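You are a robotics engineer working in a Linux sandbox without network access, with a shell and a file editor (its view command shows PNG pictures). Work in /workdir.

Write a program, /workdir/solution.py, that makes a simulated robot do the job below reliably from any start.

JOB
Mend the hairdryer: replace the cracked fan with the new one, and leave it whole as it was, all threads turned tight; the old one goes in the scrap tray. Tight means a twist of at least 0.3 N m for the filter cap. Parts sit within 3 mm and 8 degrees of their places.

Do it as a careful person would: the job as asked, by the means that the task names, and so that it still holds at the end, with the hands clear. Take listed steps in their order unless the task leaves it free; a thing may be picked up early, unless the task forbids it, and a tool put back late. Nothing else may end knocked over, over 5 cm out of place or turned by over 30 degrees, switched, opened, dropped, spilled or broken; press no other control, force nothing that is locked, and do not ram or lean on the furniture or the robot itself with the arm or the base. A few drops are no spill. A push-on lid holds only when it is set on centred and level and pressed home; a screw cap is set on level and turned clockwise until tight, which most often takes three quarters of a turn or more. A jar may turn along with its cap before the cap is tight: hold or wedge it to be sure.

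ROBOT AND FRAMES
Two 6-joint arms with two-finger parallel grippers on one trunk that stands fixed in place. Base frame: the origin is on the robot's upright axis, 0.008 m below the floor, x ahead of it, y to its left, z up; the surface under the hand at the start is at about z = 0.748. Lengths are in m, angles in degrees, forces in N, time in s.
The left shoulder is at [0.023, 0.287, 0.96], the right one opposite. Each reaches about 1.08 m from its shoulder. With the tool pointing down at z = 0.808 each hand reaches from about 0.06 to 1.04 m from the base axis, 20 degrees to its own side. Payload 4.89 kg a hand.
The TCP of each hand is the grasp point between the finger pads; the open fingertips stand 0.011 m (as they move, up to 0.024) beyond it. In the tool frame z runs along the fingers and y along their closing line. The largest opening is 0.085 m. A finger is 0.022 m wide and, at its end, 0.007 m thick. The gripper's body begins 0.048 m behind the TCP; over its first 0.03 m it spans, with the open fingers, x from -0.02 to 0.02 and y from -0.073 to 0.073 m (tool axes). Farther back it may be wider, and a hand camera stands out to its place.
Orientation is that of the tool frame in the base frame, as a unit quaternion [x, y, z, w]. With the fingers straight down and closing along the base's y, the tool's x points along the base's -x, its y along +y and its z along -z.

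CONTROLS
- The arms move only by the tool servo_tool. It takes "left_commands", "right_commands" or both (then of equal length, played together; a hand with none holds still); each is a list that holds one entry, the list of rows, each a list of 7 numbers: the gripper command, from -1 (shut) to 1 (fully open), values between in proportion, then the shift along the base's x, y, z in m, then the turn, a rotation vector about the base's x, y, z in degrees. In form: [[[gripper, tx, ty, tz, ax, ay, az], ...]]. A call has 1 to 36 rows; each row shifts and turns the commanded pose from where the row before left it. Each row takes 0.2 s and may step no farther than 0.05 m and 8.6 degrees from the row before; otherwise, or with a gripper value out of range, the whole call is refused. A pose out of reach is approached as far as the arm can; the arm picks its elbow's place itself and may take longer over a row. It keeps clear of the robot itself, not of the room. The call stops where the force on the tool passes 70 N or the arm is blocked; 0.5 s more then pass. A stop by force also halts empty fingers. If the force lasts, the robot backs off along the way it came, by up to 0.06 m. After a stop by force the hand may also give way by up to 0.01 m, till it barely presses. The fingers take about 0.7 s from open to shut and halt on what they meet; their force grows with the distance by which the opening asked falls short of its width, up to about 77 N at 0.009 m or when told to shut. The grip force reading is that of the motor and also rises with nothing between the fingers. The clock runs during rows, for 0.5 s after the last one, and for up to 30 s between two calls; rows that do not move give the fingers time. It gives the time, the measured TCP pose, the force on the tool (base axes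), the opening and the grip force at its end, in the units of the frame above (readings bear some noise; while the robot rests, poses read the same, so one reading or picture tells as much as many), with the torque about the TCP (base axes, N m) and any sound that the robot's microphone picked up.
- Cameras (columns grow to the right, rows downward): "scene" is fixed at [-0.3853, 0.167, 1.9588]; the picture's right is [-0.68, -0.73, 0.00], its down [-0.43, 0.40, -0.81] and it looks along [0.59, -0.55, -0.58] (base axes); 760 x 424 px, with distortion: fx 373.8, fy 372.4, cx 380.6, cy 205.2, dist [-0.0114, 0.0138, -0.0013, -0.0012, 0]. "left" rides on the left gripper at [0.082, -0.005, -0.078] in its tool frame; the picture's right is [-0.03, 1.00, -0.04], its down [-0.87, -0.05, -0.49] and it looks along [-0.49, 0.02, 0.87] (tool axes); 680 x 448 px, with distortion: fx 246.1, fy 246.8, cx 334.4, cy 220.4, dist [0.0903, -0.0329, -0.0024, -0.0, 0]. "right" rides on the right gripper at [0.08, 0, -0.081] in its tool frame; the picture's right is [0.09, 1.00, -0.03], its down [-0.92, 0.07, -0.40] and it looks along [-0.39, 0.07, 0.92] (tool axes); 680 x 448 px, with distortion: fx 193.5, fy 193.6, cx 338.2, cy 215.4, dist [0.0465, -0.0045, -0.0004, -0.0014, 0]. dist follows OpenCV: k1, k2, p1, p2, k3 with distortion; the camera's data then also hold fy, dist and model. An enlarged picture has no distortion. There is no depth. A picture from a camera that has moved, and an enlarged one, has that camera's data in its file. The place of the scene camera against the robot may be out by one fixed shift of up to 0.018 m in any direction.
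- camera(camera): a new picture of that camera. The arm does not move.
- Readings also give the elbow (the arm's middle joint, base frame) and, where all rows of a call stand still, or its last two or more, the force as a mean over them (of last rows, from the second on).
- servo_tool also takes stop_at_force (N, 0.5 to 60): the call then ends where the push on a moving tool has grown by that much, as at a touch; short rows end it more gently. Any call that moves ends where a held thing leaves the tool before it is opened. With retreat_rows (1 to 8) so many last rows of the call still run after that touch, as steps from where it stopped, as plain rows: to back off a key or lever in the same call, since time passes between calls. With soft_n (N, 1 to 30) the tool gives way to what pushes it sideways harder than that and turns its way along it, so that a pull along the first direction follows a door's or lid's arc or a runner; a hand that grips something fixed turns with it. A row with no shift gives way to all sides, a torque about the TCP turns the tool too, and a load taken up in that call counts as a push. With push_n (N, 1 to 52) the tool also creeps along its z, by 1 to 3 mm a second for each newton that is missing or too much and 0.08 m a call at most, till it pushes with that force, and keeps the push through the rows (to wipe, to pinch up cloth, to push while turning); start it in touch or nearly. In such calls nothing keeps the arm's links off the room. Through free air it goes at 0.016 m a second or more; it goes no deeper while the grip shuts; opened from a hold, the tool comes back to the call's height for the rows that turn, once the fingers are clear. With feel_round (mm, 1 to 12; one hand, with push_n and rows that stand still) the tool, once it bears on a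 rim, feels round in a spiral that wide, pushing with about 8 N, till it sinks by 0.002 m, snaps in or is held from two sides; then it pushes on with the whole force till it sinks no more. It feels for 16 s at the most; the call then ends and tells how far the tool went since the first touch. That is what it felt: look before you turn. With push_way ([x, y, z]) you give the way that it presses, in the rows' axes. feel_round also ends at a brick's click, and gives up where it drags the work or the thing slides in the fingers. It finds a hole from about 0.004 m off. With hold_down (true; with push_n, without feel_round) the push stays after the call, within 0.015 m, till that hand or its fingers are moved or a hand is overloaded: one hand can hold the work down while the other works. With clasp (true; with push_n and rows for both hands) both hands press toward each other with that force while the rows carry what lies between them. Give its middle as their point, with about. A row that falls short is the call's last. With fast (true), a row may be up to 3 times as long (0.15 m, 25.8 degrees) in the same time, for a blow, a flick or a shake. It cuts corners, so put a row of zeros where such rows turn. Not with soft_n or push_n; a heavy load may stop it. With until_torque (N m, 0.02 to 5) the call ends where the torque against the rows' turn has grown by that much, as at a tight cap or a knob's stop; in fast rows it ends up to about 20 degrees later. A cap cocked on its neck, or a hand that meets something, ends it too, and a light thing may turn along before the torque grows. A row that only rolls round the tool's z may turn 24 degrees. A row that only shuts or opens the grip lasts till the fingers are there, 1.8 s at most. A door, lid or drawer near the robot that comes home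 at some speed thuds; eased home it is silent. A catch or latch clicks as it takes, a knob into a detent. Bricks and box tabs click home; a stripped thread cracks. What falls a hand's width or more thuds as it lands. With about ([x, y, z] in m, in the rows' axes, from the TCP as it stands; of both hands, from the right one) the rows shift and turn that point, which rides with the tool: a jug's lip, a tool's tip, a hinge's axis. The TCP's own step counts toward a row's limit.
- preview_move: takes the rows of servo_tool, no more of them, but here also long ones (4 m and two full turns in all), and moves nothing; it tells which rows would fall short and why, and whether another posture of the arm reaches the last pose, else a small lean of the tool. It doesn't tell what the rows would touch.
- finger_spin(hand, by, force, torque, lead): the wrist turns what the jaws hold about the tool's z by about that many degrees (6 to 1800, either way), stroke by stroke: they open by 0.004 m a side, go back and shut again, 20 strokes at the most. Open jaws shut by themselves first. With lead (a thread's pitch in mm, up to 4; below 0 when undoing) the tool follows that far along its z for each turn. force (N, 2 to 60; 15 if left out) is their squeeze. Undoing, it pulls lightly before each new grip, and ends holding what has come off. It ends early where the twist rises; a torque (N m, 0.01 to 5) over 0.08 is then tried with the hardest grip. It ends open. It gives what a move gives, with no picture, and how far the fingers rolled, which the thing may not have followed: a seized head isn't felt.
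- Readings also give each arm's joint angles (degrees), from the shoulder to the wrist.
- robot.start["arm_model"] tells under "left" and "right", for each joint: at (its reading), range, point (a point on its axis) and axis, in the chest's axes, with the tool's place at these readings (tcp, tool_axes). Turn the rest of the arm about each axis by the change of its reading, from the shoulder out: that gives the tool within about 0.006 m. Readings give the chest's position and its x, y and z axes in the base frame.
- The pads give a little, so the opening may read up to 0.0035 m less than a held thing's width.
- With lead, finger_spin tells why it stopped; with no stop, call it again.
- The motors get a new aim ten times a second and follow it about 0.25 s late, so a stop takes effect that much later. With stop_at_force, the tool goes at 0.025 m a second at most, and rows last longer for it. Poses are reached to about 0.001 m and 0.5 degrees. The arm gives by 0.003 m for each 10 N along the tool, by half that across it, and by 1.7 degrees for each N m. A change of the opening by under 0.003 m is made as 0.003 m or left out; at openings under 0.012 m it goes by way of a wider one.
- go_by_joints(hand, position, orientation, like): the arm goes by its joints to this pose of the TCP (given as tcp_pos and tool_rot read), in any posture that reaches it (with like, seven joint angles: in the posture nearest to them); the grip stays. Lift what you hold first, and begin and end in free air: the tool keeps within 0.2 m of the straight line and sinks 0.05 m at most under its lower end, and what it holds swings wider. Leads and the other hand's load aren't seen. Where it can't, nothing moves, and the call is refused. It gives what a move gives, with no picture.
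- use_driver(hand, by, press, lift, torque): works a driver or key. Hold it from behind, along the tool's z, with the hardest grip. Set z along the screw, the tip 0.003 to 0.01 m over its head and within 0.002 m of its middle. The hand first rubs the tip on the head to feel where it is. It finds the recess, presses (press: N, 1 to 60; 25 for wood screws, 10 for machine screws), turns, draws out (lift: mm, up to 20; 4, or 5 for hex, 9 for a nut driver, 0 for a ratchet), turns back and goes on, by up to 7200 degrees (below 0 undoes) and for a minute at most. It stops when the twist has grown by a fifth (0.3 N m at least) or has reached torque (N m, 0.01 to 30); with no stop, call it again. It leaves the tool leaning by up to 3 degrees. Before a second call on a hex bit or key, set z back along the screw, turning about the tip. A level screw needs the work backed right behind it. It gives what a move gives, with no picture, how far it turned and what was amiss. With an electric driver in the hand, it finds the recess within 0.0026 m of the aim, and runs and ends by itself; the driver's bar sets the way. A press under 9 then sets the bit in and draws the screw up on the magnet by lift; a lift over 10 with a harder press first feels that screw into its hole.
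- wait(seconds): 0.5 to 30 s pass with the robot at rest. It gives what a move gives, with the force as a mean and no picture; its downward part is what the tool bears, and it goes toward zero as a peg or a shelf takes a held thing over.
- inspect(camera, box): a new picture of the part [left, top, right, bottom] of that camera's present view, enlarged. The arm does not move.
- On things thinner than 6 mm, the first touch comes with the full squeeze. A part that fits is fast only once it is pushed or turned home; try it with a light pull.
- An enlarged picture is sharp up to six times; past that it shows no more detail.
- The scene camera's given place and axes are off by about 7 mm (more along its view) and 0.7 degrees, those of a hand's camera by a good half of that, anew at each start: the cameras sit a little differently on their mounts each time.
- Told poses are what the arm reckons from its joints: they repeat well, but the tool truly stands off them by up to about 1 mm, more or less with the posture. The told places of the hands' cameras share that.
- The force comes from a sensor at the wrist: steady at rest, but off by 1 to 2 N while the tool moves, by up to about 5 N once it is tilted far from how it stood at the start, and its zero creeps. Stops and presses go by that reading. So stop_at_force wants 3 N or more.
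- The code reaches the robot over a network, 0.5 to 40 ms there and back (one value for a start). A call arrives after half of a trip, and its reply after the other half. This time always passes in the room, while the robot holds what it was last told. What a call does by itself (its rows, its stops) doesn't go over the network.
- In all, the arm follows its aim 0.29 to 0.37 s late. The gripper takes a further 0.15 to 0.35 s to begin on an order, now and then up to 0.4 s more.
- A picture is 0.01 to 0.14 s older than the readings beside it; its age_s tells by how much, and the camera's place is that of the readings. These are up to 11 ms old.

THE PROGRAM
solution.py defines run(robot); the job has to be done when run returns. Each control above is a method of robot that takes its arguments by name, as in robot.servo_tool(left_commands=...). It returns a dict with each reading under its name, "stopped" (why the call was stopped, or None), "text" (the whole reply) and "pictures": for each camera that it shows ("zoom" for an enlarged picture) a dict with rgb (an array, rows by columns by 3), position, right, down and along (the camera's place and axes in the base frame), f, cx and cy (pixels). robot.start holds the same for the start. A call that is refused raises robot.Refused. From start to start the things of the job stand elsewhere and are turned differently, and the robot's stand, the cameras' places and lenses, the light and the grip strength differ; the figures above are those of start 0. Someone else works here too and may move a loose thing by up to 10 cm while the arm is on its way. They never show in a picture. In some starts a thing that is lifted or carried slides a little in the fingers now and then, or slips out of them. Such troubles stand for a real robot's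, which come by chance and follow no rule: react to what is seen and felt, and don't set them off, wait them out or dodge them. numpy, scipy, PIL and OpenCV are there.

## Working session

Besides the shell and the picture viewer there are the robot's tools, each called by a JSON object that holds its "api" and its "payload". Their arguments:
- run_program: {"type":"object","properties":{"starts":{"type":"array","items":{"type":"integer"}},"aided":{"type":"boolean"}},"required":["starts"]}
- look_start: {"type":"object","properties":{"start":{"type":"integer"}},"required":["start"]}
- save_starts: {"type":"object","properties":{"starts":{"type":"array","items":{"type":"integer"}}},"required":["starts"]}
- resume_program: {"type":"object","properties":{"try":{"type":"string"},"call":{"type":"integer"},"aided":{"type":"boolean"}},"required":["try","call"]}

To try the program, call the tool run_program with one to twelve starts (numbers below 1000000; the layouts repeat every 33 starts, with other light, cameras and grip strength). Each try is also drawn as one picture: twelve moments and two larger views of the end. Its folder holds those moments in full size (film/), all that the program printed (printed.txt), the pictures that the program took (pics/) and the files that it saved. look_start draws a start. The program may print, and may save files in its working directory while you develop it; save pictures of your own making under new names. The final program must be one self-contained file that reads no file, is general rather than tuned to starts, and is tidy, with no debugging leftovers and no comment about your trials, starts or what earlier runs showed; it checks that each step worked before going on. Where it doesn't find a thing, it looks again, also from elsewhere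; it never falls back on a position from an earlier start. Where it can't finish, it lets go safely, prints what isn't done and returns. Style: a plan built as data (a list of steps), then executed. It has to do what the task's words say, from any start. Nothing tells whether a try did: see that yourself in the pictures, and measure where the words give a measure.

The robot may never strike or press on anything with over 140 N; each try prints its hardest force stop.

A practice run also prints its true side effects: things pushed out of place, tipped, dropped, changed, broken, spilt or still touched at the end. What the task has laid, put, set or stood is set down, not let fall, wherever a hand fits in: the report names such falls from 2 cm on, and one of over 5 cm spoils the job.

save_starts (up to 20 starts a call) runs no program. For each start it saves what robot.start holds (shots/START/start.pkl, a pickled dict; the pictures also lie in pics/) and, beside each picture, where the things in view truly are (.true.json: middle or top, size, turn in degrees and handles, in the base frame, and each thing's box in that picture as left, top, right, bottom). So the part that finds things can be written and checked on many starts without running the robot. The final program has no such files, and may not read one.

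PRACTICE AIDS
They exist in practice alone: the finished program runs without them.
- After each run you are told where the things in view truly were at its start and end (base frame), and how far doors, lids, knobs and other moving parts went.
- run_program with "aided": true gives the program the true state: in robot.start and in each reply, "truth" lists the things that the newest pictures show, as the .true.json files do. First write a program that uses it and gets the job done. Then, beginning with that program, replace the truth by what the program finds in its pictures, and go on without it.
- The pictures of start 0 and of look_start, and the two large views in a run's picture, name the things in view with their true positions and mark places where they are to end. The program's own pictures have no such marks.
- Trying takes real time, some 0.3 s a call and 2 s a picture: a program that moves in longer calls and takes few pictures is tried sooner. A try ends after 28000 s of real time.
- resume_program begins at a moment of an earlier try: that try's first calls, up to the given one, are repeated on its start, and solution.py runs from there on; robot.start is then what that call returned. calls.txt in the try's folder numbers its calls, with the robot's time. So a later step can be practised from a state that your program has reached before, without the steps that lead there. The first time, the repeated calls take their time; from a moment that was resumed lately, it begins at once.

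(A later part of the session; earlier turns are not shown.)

```bash
cd /workdir && cat build.sh && wc -l src/*.py && cat src/a_arm.py src/b_sight.py
```

```text
#!/bin/sh
cd /workdir
if [ "$1" = final ]; then cat src/[a-z]_*.py > solution.py; else cat src/[a-z]_*.py tmp/dbg.py "$@" > solution.py; fi
python -c "import ast;ast.parse(open('/workdir/solution.py').read())" && wc -l solution.py
  258 src/a_arm.py
  312 src/b_sight.py
  226 src/c_bench.py
  142 src/d_plan.py
  600 src/e_job.py
 1538 total
"""Replace the cracked fan of a hairdryer that stands, nozzle down, in a bench stand."""
import itertools
from collections import Counter
from contextlib import suppress
from dataclasses import dataclass, replace

import cv2
import numpy as np
from scipy import ndimage
from scipy.optimize import least_squares
from scipy.signal import fftconvolve
from scipy.spatial.distance import cdist
from scipy.spatial.transform import Rotation

UP = np.array([0.0, 0.0, 1.0])
FULL_OPENING = 0.085
TALLEST_THING = 0.26        # assumed for whatever the cameras cannot size up
SEEN_FROM_ABOVE = 0.18      # how far behind the dryer's axis the cameras can size things up
LONGEST_STRETCH = 0.812     # shoulder to wrist, with the elbow still a little bent
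WIDEST_ROLL = 165.0
LINK_RADII = (0.056, 0.062, 0.060, 0.066, 0.060, 0.054, 0.050, 0.050)       # from the wrist up the forearm
SHUT_TIP = np.array([0.0, 0.0, 0.024])          # tool frame: the middle of the shut fingertips
SHUT_CORNER = np.array([0.011, 0.0, 0.024])     # and their lower edge when the tool leans
SURVEY_HEIGHT = 1.08
PITCHES = (0, 10, 20, 30)
QUARTER_TURN = (-50, 40)    # the widest pitches at which wrist and camera stay off the table
AMPLE_ROOM = 0.022
LEAST_ROOM = -0.005         # the balls that stand for the arm are a little larger than it is
JAW_PLAY = 0.014            # by which the open jaws are wider than a part
SEAT_PLAY = 0.0018          # by which a seated part may seem to stand too high
TURN_STEP = 8.0
THREAD_PITCH = 0.003
MOST_CAP_TURN = 1800.0
TRIES = 5                   # for each step
CAP_TWIST = 0.6             # N m; the job asks for 0.3 at least


class Failed(Exception):
    """A step did not have the effect that it should have had."""


def unit(v):
    return v / np.linalg.norm(v, axis=-1, keepdims=True)


def heading(degrees):
    """Level unit vector(s) at this angle from the base's x."""
    a = np.radians(degrees)
    return np.stack([np.cos(a), np.sin(a), np.zeros_like(a)], axis=-1)


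def wrapped(degrees):
    return (degrees + 180.0) % 360.0 - 180.0


def at_height(point, z):
    return np.array([point[0], point[1], z])


def tilt_of(axis):
    return np.degrees(np.arccos(np.clip(axis[..., 2], -1.0, 1.0)))


def apart(a, b):
    """Distance as seen from above."""
    return np.linalg.norm(np.asarray(a)[..., :2] - np.asarray(b)[..., :2], axis=-1)


# --------------------------------------------------------------------------- arms

def tool_axes(yaw, pitch):
    """Tool frame(s) with a level closing line; the fingers lean by pitch toward the heading yaw."""
    yaw, pitch = np.broadcast_arrays(np.asarray(yaw, float), np.radians(pitch))
    ahead, c, s = heading(yaw), np.cos(pitch)[..., None], np.sin(pitch)[..., None]
    return np.stack([-c * ahead - s * UP, heading(yaw + 90.0), s * ahead - c * UP], axis=-1)


def tip_length(opening):
    """How far the fingertips stand beyond the TCP."""
    return float(np.interp(opening, [0.0, 0.02, 0.04, 0.055, 0.07, 0.085], [0.024, 0.024, 0.022, 0.0197, 0.016, 0.011]))


def hand_balls(opening):
    """Balls (x, y, z, radius; tool frame) that cover fingers, gripper, camera and last wrist link."""
    half, tip = opening / 2, tip_length(opening)
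    finger = [(half + 0.003, tip - 0.011, 0.010), (half + 0.008, tip - 0.030, 0.013),
              (half + 0.014, tip - 0.050, 0.018), (0.034 + 0.45 * half, -0.064, 0.021)]
    balls = [(0.0, side * y, z, r) for y, z, r in finger for side in (-1, 1)]
    balls += [(0.0, 0.0, -0.068, 0.024), (0.086, 0.0, -0.091, 0.031), (0.055, 0.0, -0.120, 0.026)]
    balls += [(0.0, 0.0, z, 0.042) for z in (-0.112, -0.15, -0.19, -0.23, -0.265)]
    return np.array(balls)


class Arm:
    """One arm: its readings, its kinematics and its plain moves."""

    def __init__(self, robot, name, readings):
        self.robot, self.name, self.readings = robot, name, readings
        self.side = 1.0 if name == "left" else -1.0
        self.shoulder = np.add(robot.start["chest position"], robot.start["arm_model"][name]["point"][0])
        self.rest = np.r_[self.shoulder + [0.40, 0.0, 0.19], 0.0, 0.0]
        self.asked_opening = FULL_OPENING
        self.camera_shift = np.zeros(3)
        self.camera_turn = np.zeros(3)
        self.first_view = View(robot.start["pictures"][name], self)
        self.free_force, self.free_torque = self.force, self.read("torque")
        self.holds = None

    def read(self, what):
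        return np.array(self.readings[f"{self.name}_{what}"], float)

    @property
    def position(self):
        return self.read("tcp_pos")

    @property
    def axes(self):
        return Rotation.from_quat(self.read("tool_rot")).as_matrix()

    @property
    def opening(self):
        return float(self.read("grip_width"))

    @property
    def force(self):
        return self.read("contact_force")

    @property
    def yaw(self):
        """The tool's heading, counted on past half a turn as the wrist joint counts it."""
        joints, closing = self.read("joint angles"), self.axes[:, 1]
        by_joints = self.side * (joints[-1] - joints[0])
        return by_joints + wrapped(np.degrees(np.arctan2(-closing[0], closing[1])) - by_joints)

    @property
    def pitch(self):
        return np.degrees(np.arctan2(-self.axes[2, 0], -self.axes[2, 2]))

    @property
    def twist(self):
        """How hard the held thing resists being turned clockwise."""
        return self.read("torque")[2] - self.free_torque[2]

    @property
    def balls(self):
        return self.posture(self.position, self.yaw, self.pitch, self.opening)[1][0]

    def point(self, in_tool):
        return self.position + self.axes @ in_tool

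    def bearing(self, points):
        """The heading from the shoulder to points."""
        return np.degrees(np.arctan2(points[..., 1] - self.shoulder[1], points[..., 0] - self.shoulder[0]))

    def raised(self, corner, z):
        """A pose (x, y, z, yaw, pitch) taken up toward z as far as the arm reaches."""
        corners = np.linspace(corner, np.r_[corner[:2], max(z, corner[2]), corner[3:]], 40)
        in_reach = self.posture(corners[:, :3], corner[3], corner[4], 0.0)[0]
        return corners[in_reach][-1] if in_reach.any() else corner

    def posture(self, position, yaw, pitch, opening):
        """For n poses: whether each is in reach, and the balls (n, m, 4) that cover hand, wrist and forearm."""
        position = np.atleast_2d(position)
        yaw, pitch, _ = np.broadcast_arrays(yaw, pitch, position[:, 0])
        axes = tool_axes(yaw, pitch)
        along = axes[:, :, 2]
        wrist3 = position - 0.242 * along
        out = wrist3 - self.shoulder
        pan = np.degrees(np.arctan2(out[:, 1], out[:, 0])
                         + self.side * np.arcsin(np.clip(0.134 / apart(wrist3, self.shoulder), 0, 1)))
        across = heading(pan + 90.0)
        link = unit(np.cross(along, across))
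        wrist2 = wrist3 - 0.1 * link
        wrist1 = wrist2 + self.side * 0.134 * across
        stretch = np.linalg.norm(wrist1 - self.shoulder, axis=1)
        line = unit(wrist1 - self.shoulder)
        foot = (stretch ** 2 + 0.425 ** 2 - 0.392 ** 2) / (2 * stretch)
        rise = np.sqrt(np.maximum(0.425 ** 2 - foot ** 2, 0.0))
        elbow = self.shoulder + foot[:, None] * line + rise[:, None] * np.cross(line, across)
        roll = np.degrees(np.arctan2(-np.sum(axes[:, :, 1] * link, 1), -np.sum(axes[:, :, 0] * link, 1)))
        roll = yaw - pan + wrapped(roll - (yaw - pan))
        in_reach = ((stretch < LONGEST_STRETCH) & (stretch > 0.25) & (np.abs(roll) < WIDEST_ROLL)
                    & (np.abs(np.sum(along * across, 1)) < 0.85))
        hand = hand_balls(opening)
        links = [(wrist2 + wrist3) / 2, wrist2, (wrist1 + wrist2) / 2, wrist1]
        links += [wrist1 + t * (elbow - wrist1) for t in (0.12, 0.24, 0.36, 0.48)]
        centres = np.concatenate([position[:, None] + np.einsum("nij,mj->nmi", axes, hand[:, :3]),
                                  np.stack(links, axis=1)], axis=1)
        radii = np.broadcast_to(np.r_[hand[:, 3], LINK_RADII], centres.shape[:2])
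        return in_reach, np.concatenate([centres, radii[..., None]], axis=2)

    def play(self, steps, **options):
        """Play rows of (shift, turn) with the present grip; the reply of the last call made."""
        grip = float(np.clip(2 * self.asked_opening / FULL_OPENING - 1, -1, 1))
        rows = [[grip, *map(float, step)] for step in steps]
        for first in range(0, len(rows), 36):
            reply = self.robot.servo_tool(**{f"{self.name}_commands": [rows[first:first + 36]]}, **options)
            self.readings.update(reply)
            if self.holds and (self.opening < self.holds.width - 0.004 or "left the tool" in str(reply["stopped"])):
                hold, self.holds = self.holds, None
                raise Failed(f"the {hold.part.name} slipped out of the fingers")
            if reply["stopped"]:
                break
        return reply

    def stay(self, rows=2, **options):
        return self.play(np.zeros((rows, 6)), **options)

    def grip(self, opening):
        """Set the opening; what the sensor reads before the empty fingers close serves as its zero."""
        if opening < self.asked_opening and self.holds is None:
            self.stay(3)
            self.free_force, self.free_torque = self.force, self.read("torque")
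        if opening != self.asked_opening:
            self.asked_opening = opening
            self.stay()

    def shift(self, by, step=0.03, **options):
        count = max(1, int(np.ceil(np.linalg.norm(by) / step)))
        return self.play([np.r_[np.asarray(by) / count, 0, 0, 0]] * count, **options)

    def follow(self, corners, step=0.03):
        """Go through poses (x, y, z, yaw, pitch) in straight lines; the wrist winds by way of the yaws in between."""
        path = [np.r_[self.position, self.yaw, self.pitch]]
        for corner in corners:
            way = corner - path[-1]
            count = np.ceil(max(np.linalg.norm(way[:3]) / step, np.linalg.norm(way[3:]) / 7.5))
            if np.linalg.norm(way[:3]) > 0.0003 or np.linalg.norm(way[3:]) > 0.5:
                path += list(np.linspace(path[-1], corner, int(count) + 1)[1:])
        if len(path) > 1:
            path = np.array(path)
            frames = Rotation.from_matrix([self.axes, *tool_axes(path[1:, 3], path[1:, 4])])
            turns = (frames[1:] * frames[:-1].inv()).as_rotvec(degrees=True)
            stopped = self.play(np.hstack([np.diff(path[:, :3], axis=0), turns]))["stopped"]
            if stopped:
                raise Failed(stopped)

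    def settle(self, position, yaw, pitch):
        """Take out what is left of the way to a pose."""
        for _ in range(3):
            self.follow([np.r_[position, yaw, pitch]], step=0.015)
        if np.linalg.norm(position - self.position) > 0.004:
            raise Failed(f"the {self.name} hand does not get to where it should")

    def touch_down(self, depth, force=4.0):
        """Go down by depth at most; whether the hand, or what it holds, met something."""
        return bool(self.shift(-depth * UP, step=0.0015, stop_at_force=force)["stopped"])

    def look(self, at=None, radius=None):
        """A picture from the hand's camera: the whole view, or a ball around a point, enlarged."""
        if at is None:
            return View(self.robot.camera(camera=self.name)["pictures"][self.name], self)
        first = self.first_view
        sight = first.sights(first.tcp + first.tool @ ((at - self.position) @ self.axes))
        u, v = first.pixels(sight + radius * np.vstack([np.eye(3), -np.eye(3)]))
< truncated lines 287-289 >
...zoom"], self)


# --------------------------------------------------------------------------- pictures

def brightness(rgb):
    return np.log(rgb.mean(axis=-1) + 8.0)


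def warmth(rgb):
    """High on brown, near zero on grey, low on red and teal."""
    red, green, blue = np.moveaxis(np.log(rgb + 12.0), -1, 0)
    return green - blue - 0.5 * np.abs(red - green)


def orangeness(rgb):
    return 3.0 * (rgb[..., 0] - rgb[..., 2]) / (rgb.sum(axis=-1) + 30.0)


def redness(rgb):
    return np.log((rgb[..., 0] + 10.0) / (rgb[..., 1:].max(axis=-1) + 10.0))


def tealness(rgb):
    return np.log((rgb[..., 1:].min(axis=-1) + 10.0) / (rgb[..., 0] + 10.0))


def disc(radius):
    """Structuring element; the radius is in cells."""
    size = 2 * int(round(radius)) + 1
    return cv2.getStructuringElement(cv2.MORPH_ELLIPSE, (size, size))


class Grid:
    """Level raster: rows run along the base's x, columns along its y."""

    def __init__(self, middle, half_size, cell):
        self.cell = cell
        self.corner = np.asarray(middle)[:2] - half_size
        self.shape = tuple(np.round(2 * np.broadcast_to(half_size, 2) / cell).astype(int) + 1)

    def points(self, z):
        index = np.moveaxis(np.indices(self.shape), 0, -1)
        return np.dstack([self.corner + index * self.cell, np.full(self.shape, z)])

    def place(self, index, z):
        return at_height(self.corner + np.asarray(index) * self.cell, z)

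    def index(self, points):
        return (np.asarray(points)[..., :2] - self.corner) / self.cell


class View:
    """A picture from a hand's camera, placed with that camera's latest calibration."""

    def __init__(self, picture, arm):
        self.picture, self.arm = picture, arm
        self.tcp, self.tool, self.opening = arm.position, arm.axes, arm.opening
        self.rgb = np.asarray(picture["rgb"], np.float32)
        self.told_axes = np.column_stack([picture["right"], picture["down"], picture["along"]])

    @property
    def origin(self):
        return self.picture["position"] + self.tool @ self.arm.camera_shift

    @property
    def axes(self):
        return Rotation.from_rotvec(self.tool @ self.arm.camera_turn).as_matrix() @ self.told_axes

    def sights(self, points):
        """Lines of sight to points, in the camera's own frame."""
        return (points - self.origin) @ self.axes

    def pixels(self, sights):
        lens = self.picture
        depth = np.maximum(sights[..., 2], 1e-4)
        x, y = sights[..., 0] / depth, sights[..., 1] / depth
        k1, k2, p1, p2, k3 = np.zeros(5) if lens.get("dist") is None else lens["dist"]
        r2 = np.minimum(x * x + y * y, (lens["cx"] ** 2 + lens["cy"] ** 2) / lens["f"] ** 2)
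        radial = 1 + r2 * (k1 + r2 * (k2 + r2 * k3))
        u = x * radial + 2 * p1 * x * y + p2 * (r2 + 2 * x * x)
        v = y * radial + 2 * p2 * x * y + p1 * (r2 + 2 * y * y)
        return lens["f"] * u + lens["cx"], lens.get("fy", lens["f"]) * v + lens["cy"]

    def meet(self, sights, point, normal=UP):
        """Where lines of sight meet a plane."""
        rays = sights @ self.axes.T
        return self.origin + rays * ((point - self.origin) @ normal / (rays @ normal))[..., None]

    def sample(self, points):
        """The colours at a 2-D array of points, and which of the points lie inside the picture."""
        u, v = self.pixels(self.sights(points))
        inside = (u > 1) & (v > 1) & (u < self.rgb.shape[1] - 2) & (v < self.rgb.shape[0] - 2)
        u, v = (np.clip(a, -9, 9999).astype(np.float32) for a in (u, v))
        return cv2.remap(self.rgb, u, v, cv2.INTER_LINEAR, borderMode=cv2.BORDER_REPLICATE), inside

    def past_fingers(self, points):
        """Which points the gripper cannot hide."""
        eye, rays = (self.origin - self.tcp) @ self.tool, (points - self.origin) @ self.tool
        cross = eye + rays * ((eye[0] - 0.014) / np.maximum(-rays[..., :1], 1e-6))
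        return (cross[..., 2] > tip_length(self.opening) + 0.004) | (np.abs(cross[..., 1]) > 0.085)

    def top_view(self, grid, z):
        """The picture laid out on a level plane, and where that is valid."""
        points = grid.points(z)
        rgb, inside = self.sample(points)
        return rgb, inside & self.past_fingers(points)


# --------------------------------------------------------------------------- round parts

@dataclass(frozen=True)
class Edge:
    """A circle on a part, across which a shade changes."""
    radius: float
    height: float           # over the part's foot
    shade: object
    outward: int            # +1 where the shade rises outward, -1 where it falls
    half: int = 0           # +1: seen on the camera's side only, -1: on the far side only
    holes: float = 0.0      # radius of dark holes to be filled in beforehand

    def shades(self, rgb, cell):
        shades = self.shade(rgb).astype(np.float32)
        return cv2.morphologyEx(shades, cv2.MORPH_CLOSE, disc(self.holes // cell)) if self.holes else shades


@dataclass(frozen=True)
class Part:
    """A round part at nominal size."""
    name: str
    radius: float
    height: float
    tips_at: float          # height of the fingertips over its foot when it is held
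    squeeze: float          # by which the opening asked is less than its width
    seat: float             # depth of its foot under the closed cap's top
    entry: float            # height over its seat of what it goes over
    proud: float            # by which it stands over its seat till it is pressed or screwed home
    edges: tuple

    def rest_height(self, tilt):
        """How high its middle is over what it rests on."""
        return self.height / 2 * np.abs(np.cos(np.radians(tilt))) + self.radius * np.abs(np.sin(np.radians(tilt)))


CAP = Part("filter cap", 0.0274, 0.054, 0.026, 0.012, 0.054, 0.050, 0.006,
           (Edge(0.0229, 0.054, brightness, -1, holes=0.0016),))
GUARD = Part("fan guard", 0.0230, 0.039, 0.010, 0.006, 0.043, 0.023, 0.0,
             (Edge(0.0231, 0.0, orangeness, -1, 1), Edge(0.0211, 0.028, orangeness, 1, 1),
              Edge(0.0045, 0.039, brightness, 1, -1)))
OLD_FAN = Part("cracked fan", 0.0192, 0.019, 0.003, 0.012, 0.039, 0.011, 0.0,
               (Edge(0.0192, 0.016, warmth, -1, -1), Edge(0.0192, 0.0, warmth, -1, 1)))
NEW_FAN = Part("new fan", 0.0192, 0.019, 0.003, 0.006, 0.039, 0.011, 0.001,
               (Edge(0.0192, 0.016, brightness, -1, -1), Edge(0.0174, 0.016, brightness, 1, 1)))
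MOTOR = Part("motor", 0.0210, 0.010, 0.0, 0.0, 0.0385, 0.0, 0.0, (Edge(0.0084, 0.0, brightness, -1),))
USUAL_SCALE = 1.02
DRYER_HEIGHT = 0.178        # from the table to the closed cap's top
HANDLE_DEPTH = 0.063        # of the handle's top under the closed cap's top
TRAY_FLOOR, TRAY_RIM = 0.004, 0.028


def slopes(shades):
    """The direction in which the shade rises, as complex numbers of length near 1 on every clear edge."""
    down, right = np.gradient(cv2.GaussianBlur(shades, (0, 0), 0.9))
    return (down + 1j * right) / np.sqrt(down ** 2 + right ** 2 + 0.03 ** 2)


def ring_mean(field, radius, turns):
    """Round each cell, the mean of a complex field on a circle, unwound by so many turns (radius in cells)."""
    rows, columns = np.ogrid[-int(radius) - 3:int(radius) + 4, -int(radius) - 3:int(radius) + 4]
    offsets = -rows - 1j * columns
    ring = np.exp(-0.5 * ((np.abs(offsets) - radius) / 0.6) ** 2)
    return fftconvolve(field, (ring / ring.sum() * np.exp(-1j * turns * np.angle(offsets))).astype(np.complex64), "same")


def part_match(views, grid, part, scale, foot_z):
    """For each cell, how well the pictures show the part standing upright there (about 1 at best)."""
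    total, count = 0.0, 0.1 * len(views)
    for view, edge in itertools.product(views, part.edges):
        points = grid.points(foot_z + scale * edge.height)
        rgb, valid = view.sample(points)
        if len(views) > 1:
            valid &= view.past_fingers(points)
        field, radius = slopes(edge.shades(rgb, grid.cell)), scale * edge.radius / grid.cell
        match = ring_mean(field, radius, 1)
        if edge.half:
            side = edge.half * unit((view.origin - points)[..., :2] + 1e-9) @ [1.0, 1.0j]
            match = match + (ring_mean(field, radius, 0) / side + ring_mean(field, radius, 2) * side) / 2
        total, count = total + edge.outward * match.real * valid, count + valid
    return total / count


def peaks(score, count, spacing):
    """Indices of the highest local maxima, best first."""
    tops = np.argwhere((score == ndimage.maximum_filter(score, spacing)) & (score > 0.1))
    return tops[np.argsort(-score[tuple(tops.T)])[:count]]


def likely_feet(view, part, scale, near, within, count=1):
    """The places around near where one picture best shows the part standing upright."""
    cell = max(0.0004, 1.2 * np.linalg.norm(near - view.origin) / view.picture["f"])
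    grid = Grid(near, within + 1.3 * part.radius, cell)
    score = part_match([view], grid, part, scale, near[2]) * (apart(grid.points(0.0), near) <= within)
    return [grid.place(index, near[2]) for index in peaks(score, count, int(0.01 / cell))]


def trace_edge(view, edge, scale, foot, band, axis=UP):
    """Lines of sight to the edge within band of where it is expected, and how many were looked for."""
    cell, radius = 0.0001, scale * edge.radius
    first = unit(np.cross(axis, [0.0, 1.0, 0.0]))
    angles = np.arange(0.0, 2 * np.pi, cell / radius)
    outward = np.outer(np.cos(angles), first) + np.outer(np.sin(angles), np.cross(axis, first))
    offsets = np.arange(-band - 0.004, band + 0.004, cell)
    centre = foot + scale * edge.height * axis
    rgb, inside = view.sample(centre + outward[:, None] * (radius + offsets)[None, :, None])
    blur = max(2.0, 0.8 * np.linalg.norm(centre - view.origin) / view.picture["f"] / cell)
    rise = edge.outward * blur * ndimage.gaussian_filter(edge.shades(rgb, cell), (3.0, blur), order=(0, 1))
    spokes = np.linspace(0, len(angles), 120, endpoint=False).astype(int)
    spokes = spokes[edge.half * outward[spokes] @ (view.origin - centre) >= max(edge.half, 0) * radius]
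    rise = np.where(inside & (np.abs(offsets) <= band), rise, 0.0)[spokes]
    found = offsets[rise.argmax(axis=1)]
    clear = (rise.max(axis=1) > 0.025) & (np.abs(found) < band - cell)
    points = centre + outward[spokes] * (radius + found)[:, None]
    return view.sights(points[clear]), len(spokes)


def edge_misses(view, sights, edge, scale, foot, axis=UP):
    """How far traced points lie off the edge of a part with this foot and axis."""
    centre = foot + scale * edge.height * axis
    return np.linalg.norm(view.meet(sights, centre, axis) - centre, axis=-1) - scale * edge.radius


@dataclass
class Sighting:
    foot: np.ndarray
    axis: np.ndarray
    match: float            # share of the part's edges that the picture shows


def fit_part(view, part, scale, foot, free_height=False, hinge=None, axis=UP):
    """Fit the part's edges to one picture: its place on the level, and if asked its height and its tilt about hinge."""
    free = np.array([True, True, free_height, hinge is not None])
    hinge = np.zeros(3) if hinge is None else hinge

    def posed(values):
        change = np.zeros(4)
        change[free] = values
        return foot + change[:3], Rotation.from_rotvec(hinge * change[3] / part.radius).apply(axis)

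    def misses(values):
        return np.concatenate([edge_misses(view, sights, edge, scale, *posed(values))
                               for edge, (sights, _) in zip(part.edges, traces)])

    values = np.zeros(free.sum())
    for band in (0.0025, 0.0014, 0.0008):
        place, direction = posed(values)
        traces = [trace_edge(view, edge, scale, place, band, direction) for edge in part.edges]
        if sum(len(sights) for sights, _ in traces) < 20:
            return Sighting(foot, axis, 0.0)
        values = least_squares(misses, values, loss="cauchy", f_scale=band / 6, bounds=(-0.02, 0.02),
                               x_scale=0.001, gtol=None).x
    match = np.sum(np.abs(misses(values)) < 0.0004) / sum(count for _, count in traces)
    return Sighting(*posed(values), match)


def handle_heading(views, top, scale):
    """The way the teal handle points from the dryer's axis, and how teal that strip is (0 to 1)."""
    angles = np.arange(-180.0, 180.0, 0.5)
    along, across = (a.ravel() for a in np.meshgrid(np.linspace(0.04, 0.118, 20), np.linspace(-0.016, 0.016, 13)))
    strips = top + scale * (heading(angles)[:, None] * along[:, None] + heading(angles + 90)[:, None] * across[:, None]
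                            - (HANDLE_DEPTH + 0.015) * UP)
    teal, seen = 0.0, len(along)
    for view in views:
        rgb, inside = view.sample(strips)
        valid = inside & view.past_fingers(strips)
        teal, seen = teal + np.sum((tealness(rgb) > 0.3) & valid, axis=1), seen + valid.sum(axis=1)
    share = ndimage.gaussian_filter1d(teal / seen, 3, mode="wrap")
    return angles[share.argmax()], share.max()


def find_dryer(views, middle):
    """The middle of the cap's top: a light disc in a dark rim with a teal handle below it. None if not seen."""
    grid = Grid(middle, np.array([0.24, 0.36]), 0.002)
    heights = np.arange(0.885, 0.965, 0.006)
    score = np.stack([part_match(views, grid, CAP, USUAL_SCALE, z - USUAL_SCALE * CAP.height) for z in heights], axis=-1)
    tops = [(grid.place(index[:2], heights[index[2]]), score[tuple(index)]) for index in peaks(score, 8, 15)]
    rated = [(ring * handle_heading(views, top, USUAL_SCALE)[1], top) for top, ring in tops]
    rating, top = max(rated, key=lambda pair: pair[0], default=(0.0, None))
    return top if rating > 0.12 else None


def calibrate_camera(arm, views, top, scale, cap_known):
    """Set the camera's true place on its hand from pictures of the cap. Gives the middle of the cap's top."""
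    edge, traced = CAP.edges[0], []
    for view in views:
        fits = [fit_part(view, CAP, scale, foot, free_height=True)
                for lift in (-0.006, 0.0, 0.006)
                for foot in likely_feet(view, CAP, scale, top + (lift - scale * CAP.height) * UP, 0.014)]
        best = max(fits, key=lambda fit: fit.match, default=None)
        if best and best.match > 0.6:
            traced.append((view, trace_edge(view, edge, scale, best.foot, 0.0008)[0]))
    if len(traced) < len(views) - 1:
        raise Failed(f"the {arm.name} camera does not see the filter cap clearly")

    def applied(values):
        arm.camera_shift, arm.camera_turn = values[:3] * 0.003, values[3:6] * 0.005
        return top if cap_known else top + 0.02 * np.r_[values[6:], 0.0]

    def misses(values):
        foot = applied(values) - scale * CAP.height * UP
        return np.concatenate([edge_misses(view, sights, edge, scale, foot) / 0.0002 for view, sights in traced]
                              + [np.tile(0.3 * values, 60)])

    return applied(least_squares(misses, np.zeros(8), loss="soft_l1").x)
```

```bash
cd /workdir && cat src/c_bench.py src/d_plan.py
```

```text
# --------------------------------------------------------------------------- the table and what stands on it

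def grown(mask, radius):
    return cv2.dilate(mask.astype(np.uint8), disc(radius)) > 0


def opened(mask, radius):
    return cv2.morphologyEx(mask.astype(np.uint8), cv2.MORPH_OPEN, disc(radius)) > 0


def hull(cells, grid):
    outline = cv2.convexHull(cells[:, ::-1].astype(np.int32))
    return cv2.fillConvexPoly(np.zeros(grid.shape, np.uint8), outline, 1) > 0


def large_patches(mask, grid, within=True):
    """The connected patches of a mask that have a palm's area or more within another mask."""
    labels, count = ndimage.label(mask)
    return (np.bincount(labels[mask & within], minlength=count + 1) * grid.cell ** 2 > 0.003)[labels]


def bare_table(views, grid, table_z, dryer):
    """Where each picture shows bare table top, where each is valid, and how far the table reaches."""
    tops, valid = zip(*(view.top_view(grid, table_z) for view in views))
    valid = np.array(valid)
    logs = np.array([cv2.GaussianBlur(np.log(top + 8.0), (0, 0), 1.1) for top in tops])
    slope = np.sqrt(np.mean(np.sum(np.square(np.gradient(logs, axis=(1, 2))), axis=0), axis=-1))
    around = valid & (apart(grid.points(0.0), dryer) < 0.2)
    plain = np.array([s < max(0.008, 3.2 * np.percentile(s[a], 20)) if a.sum() > 500 else s < 0.008
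                      for s, a in zip(slope, around)]) & valid
    same_camera = np.array([[a.arm is b.arm for b in views] for a in views])
    change = np.array([log - np.median(logs[same][(plain & around)[same]], axis=0)
                       for log, same in zip(logs, same_camera)])
    light = change.mean(axis=-1)
    plain &= (np.abs(light + 0.05) < 0.4) & (np.abs(change - light[..., None]).max(axis=-1) < 0.06)
    plain = np.array([opened(mask, 2) for mask in plain])
    surely = large_patches(opened(plain.sum(axis=0) >= np.maximum(0.5 * valid.sum(axis=0), 3), 4), grid)
    extent = hull(np.argwhere(surely), grid)
    bare = [grown(large_patches(mask & grown(extent, 6), grid, surely), 1) for mask in plain]
    return np.array(bare), valid, extent


def carve_heights(views, grid, table_z, dryer):
    """The height of whatever stands on each cell of the table, and where the table is bare.

    Space that a camera looks through onto bare table is empty; what is left stands on the table.
    """
    bare, valid, extent = bare_table(views, grid, table_z, dryer)
    table = bare.sum(axis=0) >= 2
    hidden = valid & ~bare & ~grown(~table, 2)
    cells = np.argwhere(extent)
    standing = ~grown(~hull(np.vstack([cells, cells + [grid.shape[0], 0]]), grid), 4) & ~table
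    heights = np.zeros(grid.shape)
    for height in np.arange(0.01, TALLEST_THING + 0.001, 0.01):
        heights[opened(standing, 1)] = height
        empty, solid = np.zeros(grid.shape), np.zeros(grid.shape)
        for view, sees, hides in zip(views, bare, hidden):
            spread = (view.origin[2] - table_z) / (view.origin[2] - table_z - height)
            row, column = grid.index(view.origin) * (1 - spread)
            onto_table = np.array([[spread, 0.0, column], [0.0, spread, row]])
            for votes, mask in ((empty, sees), (solid, hides)):
                votes += cv2.warpAffine(mask.astype(np.uint8), onto_table, grid.shape[::-1],
                                        flags=cv2.INTER_NEAREST | cv2.WARP_INVERSE_MAP)
        standing &= empty <= solid / 4
    return heights, table


@dataclass
class Block:
    """An upright box with rounded corners (or a cylinder) that stands on the table; hollow: its wall alone."""
    top: np.ndarray
    radius: float = 0.0
    half_size: tuple = (0.0, 0.0)
    yaw: float = 0.0
    hollow: bool = False

    def outside(self, points):
        """How far points lie outside the outline as seen from above; negative inside."""
        local = np.abs((points - self.top) @ heading(np.array([self.yaw, self.yaw + 90.0])).T) - self.half_size
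        return np.linalg.norm(np.maximum(local, 0.0), axis=-1) + np.minimum(local.max(axis=-1), 0.0) - self.radius

    def distance(self, points):
        beside, above = self.outside(points), np.maximum(points[..., 2] - self.top[2], 0.0)
        return np.hypot(beside if self.hollow else np.maximum(beside, 0.0), above)


def round_tops(views, grid, table_z):
    """Tall round things, found by their lids: these show where clear or table-grey walls do not."""
    heights, radii = np.arange(0.13, TALLEST_THING, 0.006), np.arange(0.02, 0.064, 0.0025)
    best, best_radius, blocks = [], [], []
    for height in heights:
        field, seen = 0.0, 1.5
        for view in views:
            rgb, valid = view.top_view(grid, table_z + height)
            field, seen = field + slopes(brightness(rgb)) ** 2 * valid, seen + valid
        rings = np.array([ring_mean((field / seen).astype(np.complex64), r / grid.cell, 2).real for r in radii])
        best.append(rings.max(axis=0))
        best_radius.append(radii[rings.argmax(axis=0)])
    best, best_radius = np.dstack(best), np.dstack(best_radius)
    nearby = ndimage.maximum_filter(best, (5, 5, 1))
    for row, column, level in peaks(best * (best > 0.3), 12, 21):
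        top = grid.place((row, column), table_z + heights[nearby[row, column] > 0.68 * best[row, column, level]].max())
        radius = best_radius[row, column, level]
        lid, knob = Block(top, radius + 0.004), Block(top + 0.7 * radius * UP, 0.4 * radius)
        blocks += [lid, knob] if radius > 0.04 else [lid]
    return blocks


def find_tray(views, grid, table_z):
    """The red patch of a tray's size, or None."""
    red, seen = 0.0, 0.0
    for view in views:
        rgb, valid = view.top_view(grid, table_z + 0.7 * TRAY_RIM)
        red, seen = red + ((redness(rgb) > 0.28) & valid), seen + valid
    labels, count = ndimage.label(opened(ndimage.binary_fill_holes(red > 0.45 * seen), 0.004 / grid.cell))
    for label in range(1, count + 1):
        cells = np.argwhere(labels == label).astype(np.float32)
        middle, size, yaw = cv2.minAreaRect(cells)
        if 0.075 < min(size) * grid.cell and max(size) * grid.cell < 0.15 and len(cells) > 0.6 * size[0] * size[1]:
            return Block(grid.place(middle, table_z + TRAY_RIM), 0.0, np.array(size) * grid.cell / 2 - 0.003, yaw, True)
    return None


class Bench:
    """What is known of the table, the dryer in its stand, the tray, the parts and the other things around them."""

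    def __init__(self, views, top, table_z):
        self.top, self.table_z = top, table_z
        self.scale = (top[2] - table_z) / DRYER_HEIGHT
        self.heading = handle_heading(views, top, self.scale)[0]
        self.feet = {part: self.seat(part) for part in (CAP, GUARD, OLD_FAN)}
        self.fallen = {}        # the axes of parts that do not stand upright
        self.grid = Grid(top, np.array([0.32, 0.5]), 0.0025)
        self.plate = self.dryer_block(0.0395, 0.167, half_size=(0.0845, 0.045))
        body, neck, shaft = (self.dryer_block(0.0, *size) for size in ((0.056, 0.031), (0.041, 0.025), (0.029, 0.003)))
        handle = self.dryer_block(0.0725, HANDLE_DEPTH - 0.002, half_size=(0.0725, 0.016))
        fork = self.dryer_block(0.092, HANDLE_DEPTH - 0.004, half_size=(0.009, 0.025))
        self.dryer = [body, neck, shaft, handle, fork]
        self.heights, self.bare = carve_heights(views, self.grid, table_z, top)
        for block in round_tops(views, Grid(top, np.array([0.22, 0.32]), 0.0025), table_z):
            if apart(block.top, top) > 0.07:
                over_lid = self.cells_of(block, 0.03) & (self.heights > block.top[2] - table_z)
                self.heights[over_lid | self.cells_of(block)] = block.top[2] - table_z
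        beyond = (self.grid.points(0.0) - top) @ heading(self.heading) - SEEN_FROM_ABOVE
        self.heights = np.maximum(self.heights, np.clip(3 * beyond, 0.0, TALLEST_THING))
        self.bare &= self.heights == 0
        self.extent = hull(np.argwhere(self.bare), self.grid)
        self.distances = self.tray = None
        self.account_for(self.cells_of(self.plate, 0.028))
        self.find_tray(views)

    def find_tray(self, views):
        tray = find_tray(views, self.grid, self.table_z)
        if tray is None:
            raise Failed("the scrap tray is not to be seen")
        self.tray = tray
        self.account_for(self.cells_of(tray, 0.035))

    def dryer_block(self, along, depth, radius=0.0, half_size=(0.0, 0.0)):
        top = self.top + self.scale * (along * heading(self.heading) - depth * UP)
        return Block(top, self.scale * radius, self.scale * np.array(half_size), self.heading)

    def middle(self, part):
        return self.feet[part] + self.scale * part.height / 2 * self.fallen.get(part, UP)

    def part_block(self, part):
        tilt = tilt_of(self.fallen.get(part, UP))
        radius = np.hypot(part.radius, part.height / 2 * np.sin(np.radians(tilt)))
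        return Block(self.middle(part) + self.scale * part.rest_height(tilt) * UP, self.scale * radius)

    def note(self, part, foot, axis=UP):
        self.forget(part)
        self.feet[part] = foot
        if tilt_of(axis) > 8.0:
            self.fallen[part] = axis

    def forget(self, part):
        self.feet.pop(part, None)
        self.fallen.pop(part, None)

    def cells_of(self, block, margin=0.0):
        return block.outside(self.grid.points(0.0)) < margin

    def seat(self, part):
        return self.top - self.scale * part.seat * UP

    def tray_places(self):
        """Places on the tray's floor, and how well each is liked: the nearer its middle, the better."""
        places = Grid(self.tray.top, 0.016, 0.008).points(self.table_z + TRAY_FLOOR).reshape(-1, 3)
        return places, -0.2 * apart(places, self.tray.top)

    def over_table(self, points):
        return ndimage.map_coordinates(self.extent, self.grid.index(points).T, order=0)

    def at_dryer(self, points):
        return bool(np.all(apart(points, self.top) < 0.025))

    def on_dryer(self, part):
        return part in self.feet and self.at_dryer(self.middle(part))

    def account_for(self, cells):
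        """Strike cells from the map of unknown things, as what stands there (and shades the table) is known."""
        self.heights[cells] = 0.0
        coarse = ndimage.maximum_filter(self.heights, 2)[::2, ::2]
        levels = np.arange(0.0, TALLEST_THING + 0.1, 2 * self.grid.cell)
        free = (levels > coarse[..., None]) | (coarse[..., None] == 0)
        self.distances = ndimage.distance_transform_edt(free, sampling=2 * self.grid.cell)

    def clearance(self, balls, touching=False, handled=None):
        """For each set of balls, the narrowest gap to all but the handled part.

        With touching, the fingers may come up to the dryer.
        """
        centres, radii = balls[..., :3], balls[..., 3]
        above = centres[..., 2] - self.table_z
        index = np.dstack([self.grid.index(centres), above / self.grid.cell]) / 2
        others = [ndimage.map_coordinates(self.distances, np.moveaxis(index, -1, 0), order=1, mode="nearest"),
                  self.tray.distance(centres), self.plate.distance(centres)]
        dryer = [block.distance(centres) for block in self.dryer]
        for part in self.feet.keys() - {handled}:
            (dryer if self.on_dryer(part) else others).append(self.part_block(part).distance(centres))
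        near, far = ([above] + dryer, others) if touching else ([above], others + dryer)
        gaps = np.minimum(np.min(far, axis=0), np.where(radii < 0.02, np.inf, np.min(near, axis=0)))
        return np.min(gaps - radii, axis=-1)


# --------------------------------------------------------------------------- poses and routes

@dataclass
class Pose:
    """A pose that brings some point of a hand to aim; the score is mostly the room that it leaves."""
    arm: Arm
    aim: np.ndarray
    position: np.ndarray
    yaw: float
    pitch: float
    score: float


def best_of(poses, purpose):
    best = max(filter(None, poses), key=lambda pose: pose.score, default=None)
    if best is None:
        raise Failed(f"no hand has room to {purpose}")
    return best


def together(pose, *others):
    """The first pose, scored as the weakest of several that are all needed; None if one is missing."""
    poses = (pose, *others)
    return replace(pose, score=min(p.score for p in poses) + 0.1 * sum(p.score for p in poses)) if all(poses) else None


def hand_gaps(balls, other_balls):
    """For each set of balls, how much room it leaves to the other hand."""
    between = np.min(cdist(balls[..., :3].reshape(-1, 3), other_balls[:, :3]) - other_balls[:, 3], axis=1)
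    return np.min(between.reshape(balls.shape[:2]) - balls[..., 3], axis=1) - 0.01


class Planner:
    """Chooses poses and routes that keep the hands off everything on the bench and off each other."""

    def __init__(self, arms, bench):
        self.arms, self.bench = arms, bench

    def room(self, arm, positions, yaw, pitch, opening, other_balls=None, **around):
        """The narrowest gap in each pose; minus infinity where it is out of reach."""
        in_reach, balls = arm.posture(positions, yaw, pitch, opening)
        gaps = np.where(in_reach, self.bench.clearance(balls, **around), -np.inf)
        return gaps if other_balls is None else np.minimum(gaps, hand_gaps(balls, other_balls))

    def pose(self, arm, pitch, aims, point, opening, liking=0.0, turned=0.0, headroom=0.06, yaw_range=(0.0, 180.0),
             swing=(), **around):
        """The best pose that brings a point of the hand (tool frame) to one of the aims, or None.

        yaw_range is a yaw and how far to stray from it; swing lists more pitches that must have room there.
        """
        aims = np.atleast_2d(aims)
        turns = np.arange(-160.0, 161.0, 4.0 if len(aims) == 1 else 16.0)
        which, turn = (a.ravel() for a in np.meshgrid(np.arange(len(aims)), turns))
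        yaws = arm.bearing(aims[which]) + turn
        gaps = np.where(np.abs(wrapped(yaws - yaw_range[0])) <= yaw_range[1], np.inf, -np.inf)
        for each in (*swing, pitch):
            positions = aims[which] - tool_axes(yaws, each) @ point
            gaps = np.minimum(gaps, self.room(arm, positions, yaws, each, opening, **around))
            gaps[~arm.posture(positions + headroom * UP, yaws, each, opening)[0]] = -np.inf
        score = (np.minimum(gaps, AMPLE_ROOM) + 0.05 * np.minimum(gaps, 2 * AMPLE_ROOM) + np.minimum(gaps - 0.005, 0.0)
                 - 0.0002 * abs(pitch) - 0.00002 * np.abs(turn - turned) + np.broadcast_to(liking, len(aims))[which])
        best = np.where(gaps > LEAST_ROOM, score, -np.inf).argmax()
        pose = Pose(arm, aims[which[best]], positions[best], yaws[best], pitch, score[best])
        return pose if gaps[best] > LEAST_ROOM else None

    def viewpoint(self, arms, aim, distance, turned=0.0, aside=0.0):
        """A pose that points a hand at aim from a distance, or aside of it so that the camera is more over it."""
        return best_of((self.pose(arm, pitch, aim, np.array([aside, 0.0, distance + more]), FULL_OPENING,
                                  -0.1 * more, turned, headroom=0.02)
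                        for arm in arms for pitch in range(0, 51, 10) for more in (0.0, 0.05, 0.1)), "look")

    def stroke(self, arm, aim, point, opening):
        """The poses at both ends of the upright hand's best turning stroke, the lower yaw first."""
        turns = np.arange(-144.0, 145.0, TURN_STEP)
        yaws, positions = arm.bearing(aim) + turns, np.tile(aim + point, (len(turns), 1))
        gaps = np.minimum(self.room(arm, positions, yaws, 0.0, opening, touching=True), AMPLE_ROOM)
        gaps[(gaps <= 0) | ~arm.posture(positions + 0.04 * UP, yaws, 0.0, opening)[0]] = -np.inf
        score, *ends = max((gaps[first:first + rows + 1].min() + 0.001 * rows - 0.1 * apart(arm.shoulder, aim)
                            - 0.00001 * abs(turns[first] + turns[first + rows]), first, first + rows)
                           for rows in (6, 10, 15) for first in range(len(turns) - rows))
        return [Pose(arm, aim, positions[end], yaws[end], 0.0, score) for end in ends]

    def parking_places(self, part):
        """Places on bare table, and how well each is liked: roomy, away from other parts, handy for both hands."""
        bench = self.bench
        free = bench.bare & ~bench.cells_of(bench.tray, 0.01) & ~bench.cells_of(bench.plate, 0.01)
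        spare = ndimage.distance_transform_edt(free)[::6, ::6] * bench.grid.cell - bench.scale * part.radius
        places = bench.grid.points(bench.table_z)[::6, ::6]
        from_parts = np.min([apart(places, bench.middle(other)) for other in bench.feet.keys() - {part}]
                            + [np.full(spare.shape, 0.11)], axis=0)
        far = np.max([apart(places, arm.shoulder) for arm in self.arms], axis=0)
        liking = (0.4 * np.minimum(spare, 0.03) + 0.4 * from_parts - 0.04 * apart(places, bench.top)
                  - 0.12 * np.maximum(far - 0.86, 0.0))
        usable = (spare > 0.004) & (from_parts > 0.065) & (apart(places, bench.top) < 0.32)
        if not usable.any():
            raise Failed(f"the table has no free place for the {part.name}")
        return places[usable], liking[usable] - liking[usable].max()

    def route(self, arm, position, yaw, pitch):
        """Corners (x, y, z, yaw, pitch) of a way up, across and down, no higher and no longer than need be."""
        start, end = np.r_[arm.position, arm.yaw, arm.pitch], np.r_[position, yaw, pitch]
        levels = np.arange(min(start[2], end[2]), self.bench.table_z + 0.45, 0.015)
        detours = [np.zeros(5)] + [np.r_[size * heading(angle), 0, 0] for size in (0.07, 0.15, 0.25)
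                                   for angle in np.arange(0.0, 360.0, 60.0)]
        best_gap, best = 0.002, None
        for z, detour in sorted(itertools.product(levels, detours), key=lambda way: way[0] + np.linalg.norm(way[1])):
            corners = [start, *(arm.raised(corner, z) for corner in (start, (start + end) / 2 + detour, end)), end]
            gap = self.route_gap(arm, corners)
            if gap > best_gap + 0.002:
                best_gap, best = gap, corners[1:]
            if gap >= AMPLE_ROOM:
                break
        if best is None:
            raise Failed(f"the {arm.name} hand has no free way")
        return best

    def route_gap(self, arm, corners):
        """The narrowest gap along a route. Straight up from a pose, nothing but the other hand can be in the way."""
        path = np.vstack([np.linspace(a, b, count) for a, b, count in zip(corners, corners[1:], (8, 30, 30, 8))])
        in_reach, balls = arm.posture(path[:, :3], path[:, 3], path[:, 4], arm.opening)
        if not in_reach[8:-8].all():
            return -np.inf
        gaps = hand_gaps(balls, next(other.balls for other in self.arms if other is not arm)) + 0.008
        on_bench = self.bench.clearance(balls)
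        if arm.holds:
            rims = path[:, None, :3] + np.einsum("nij,mj->nmi", tool_axes(path[:, 3], path[:, 4]), arm.holds.rims)
            on_bench = np.min([on_bench, self.bench.clearance(np.dstack([rims, np.zeros(rims.shape[:2])])),
                               rims[..., 2].min(axis=1) - self.bench.table_z,
                               np.where(self.bench.over_table(path), np.inf, AMPLE_ROOM / 2)], axis=0)
        gaps[8:-8] = np.minimum(gaps, on_bench)[8:-8]
        from_ends = cdist(path[:, :3], path[[0, -1], :3]).min(axis=1)
        return np.min(gaps * np.interp(from_ends, [0.01, 0.05], [2.5, 1.0]))

    def travel(self, pose, above=0.0):
        arm, position = pose.arm, pose.position + above * UP
        if apart(position, arm.position) > 0.01 or abs(pose.yaw - arm.yaw) + abs(pose.pitch - arm.pitch) > 15:
            up, *across, down = self.route(arm, position, pose.yaw, pose.pitch)
            for leg in ([up], across, [down]):
                arm.follow(leg)
        arm.settle(position, pose.yaw, pose.pitch)
```

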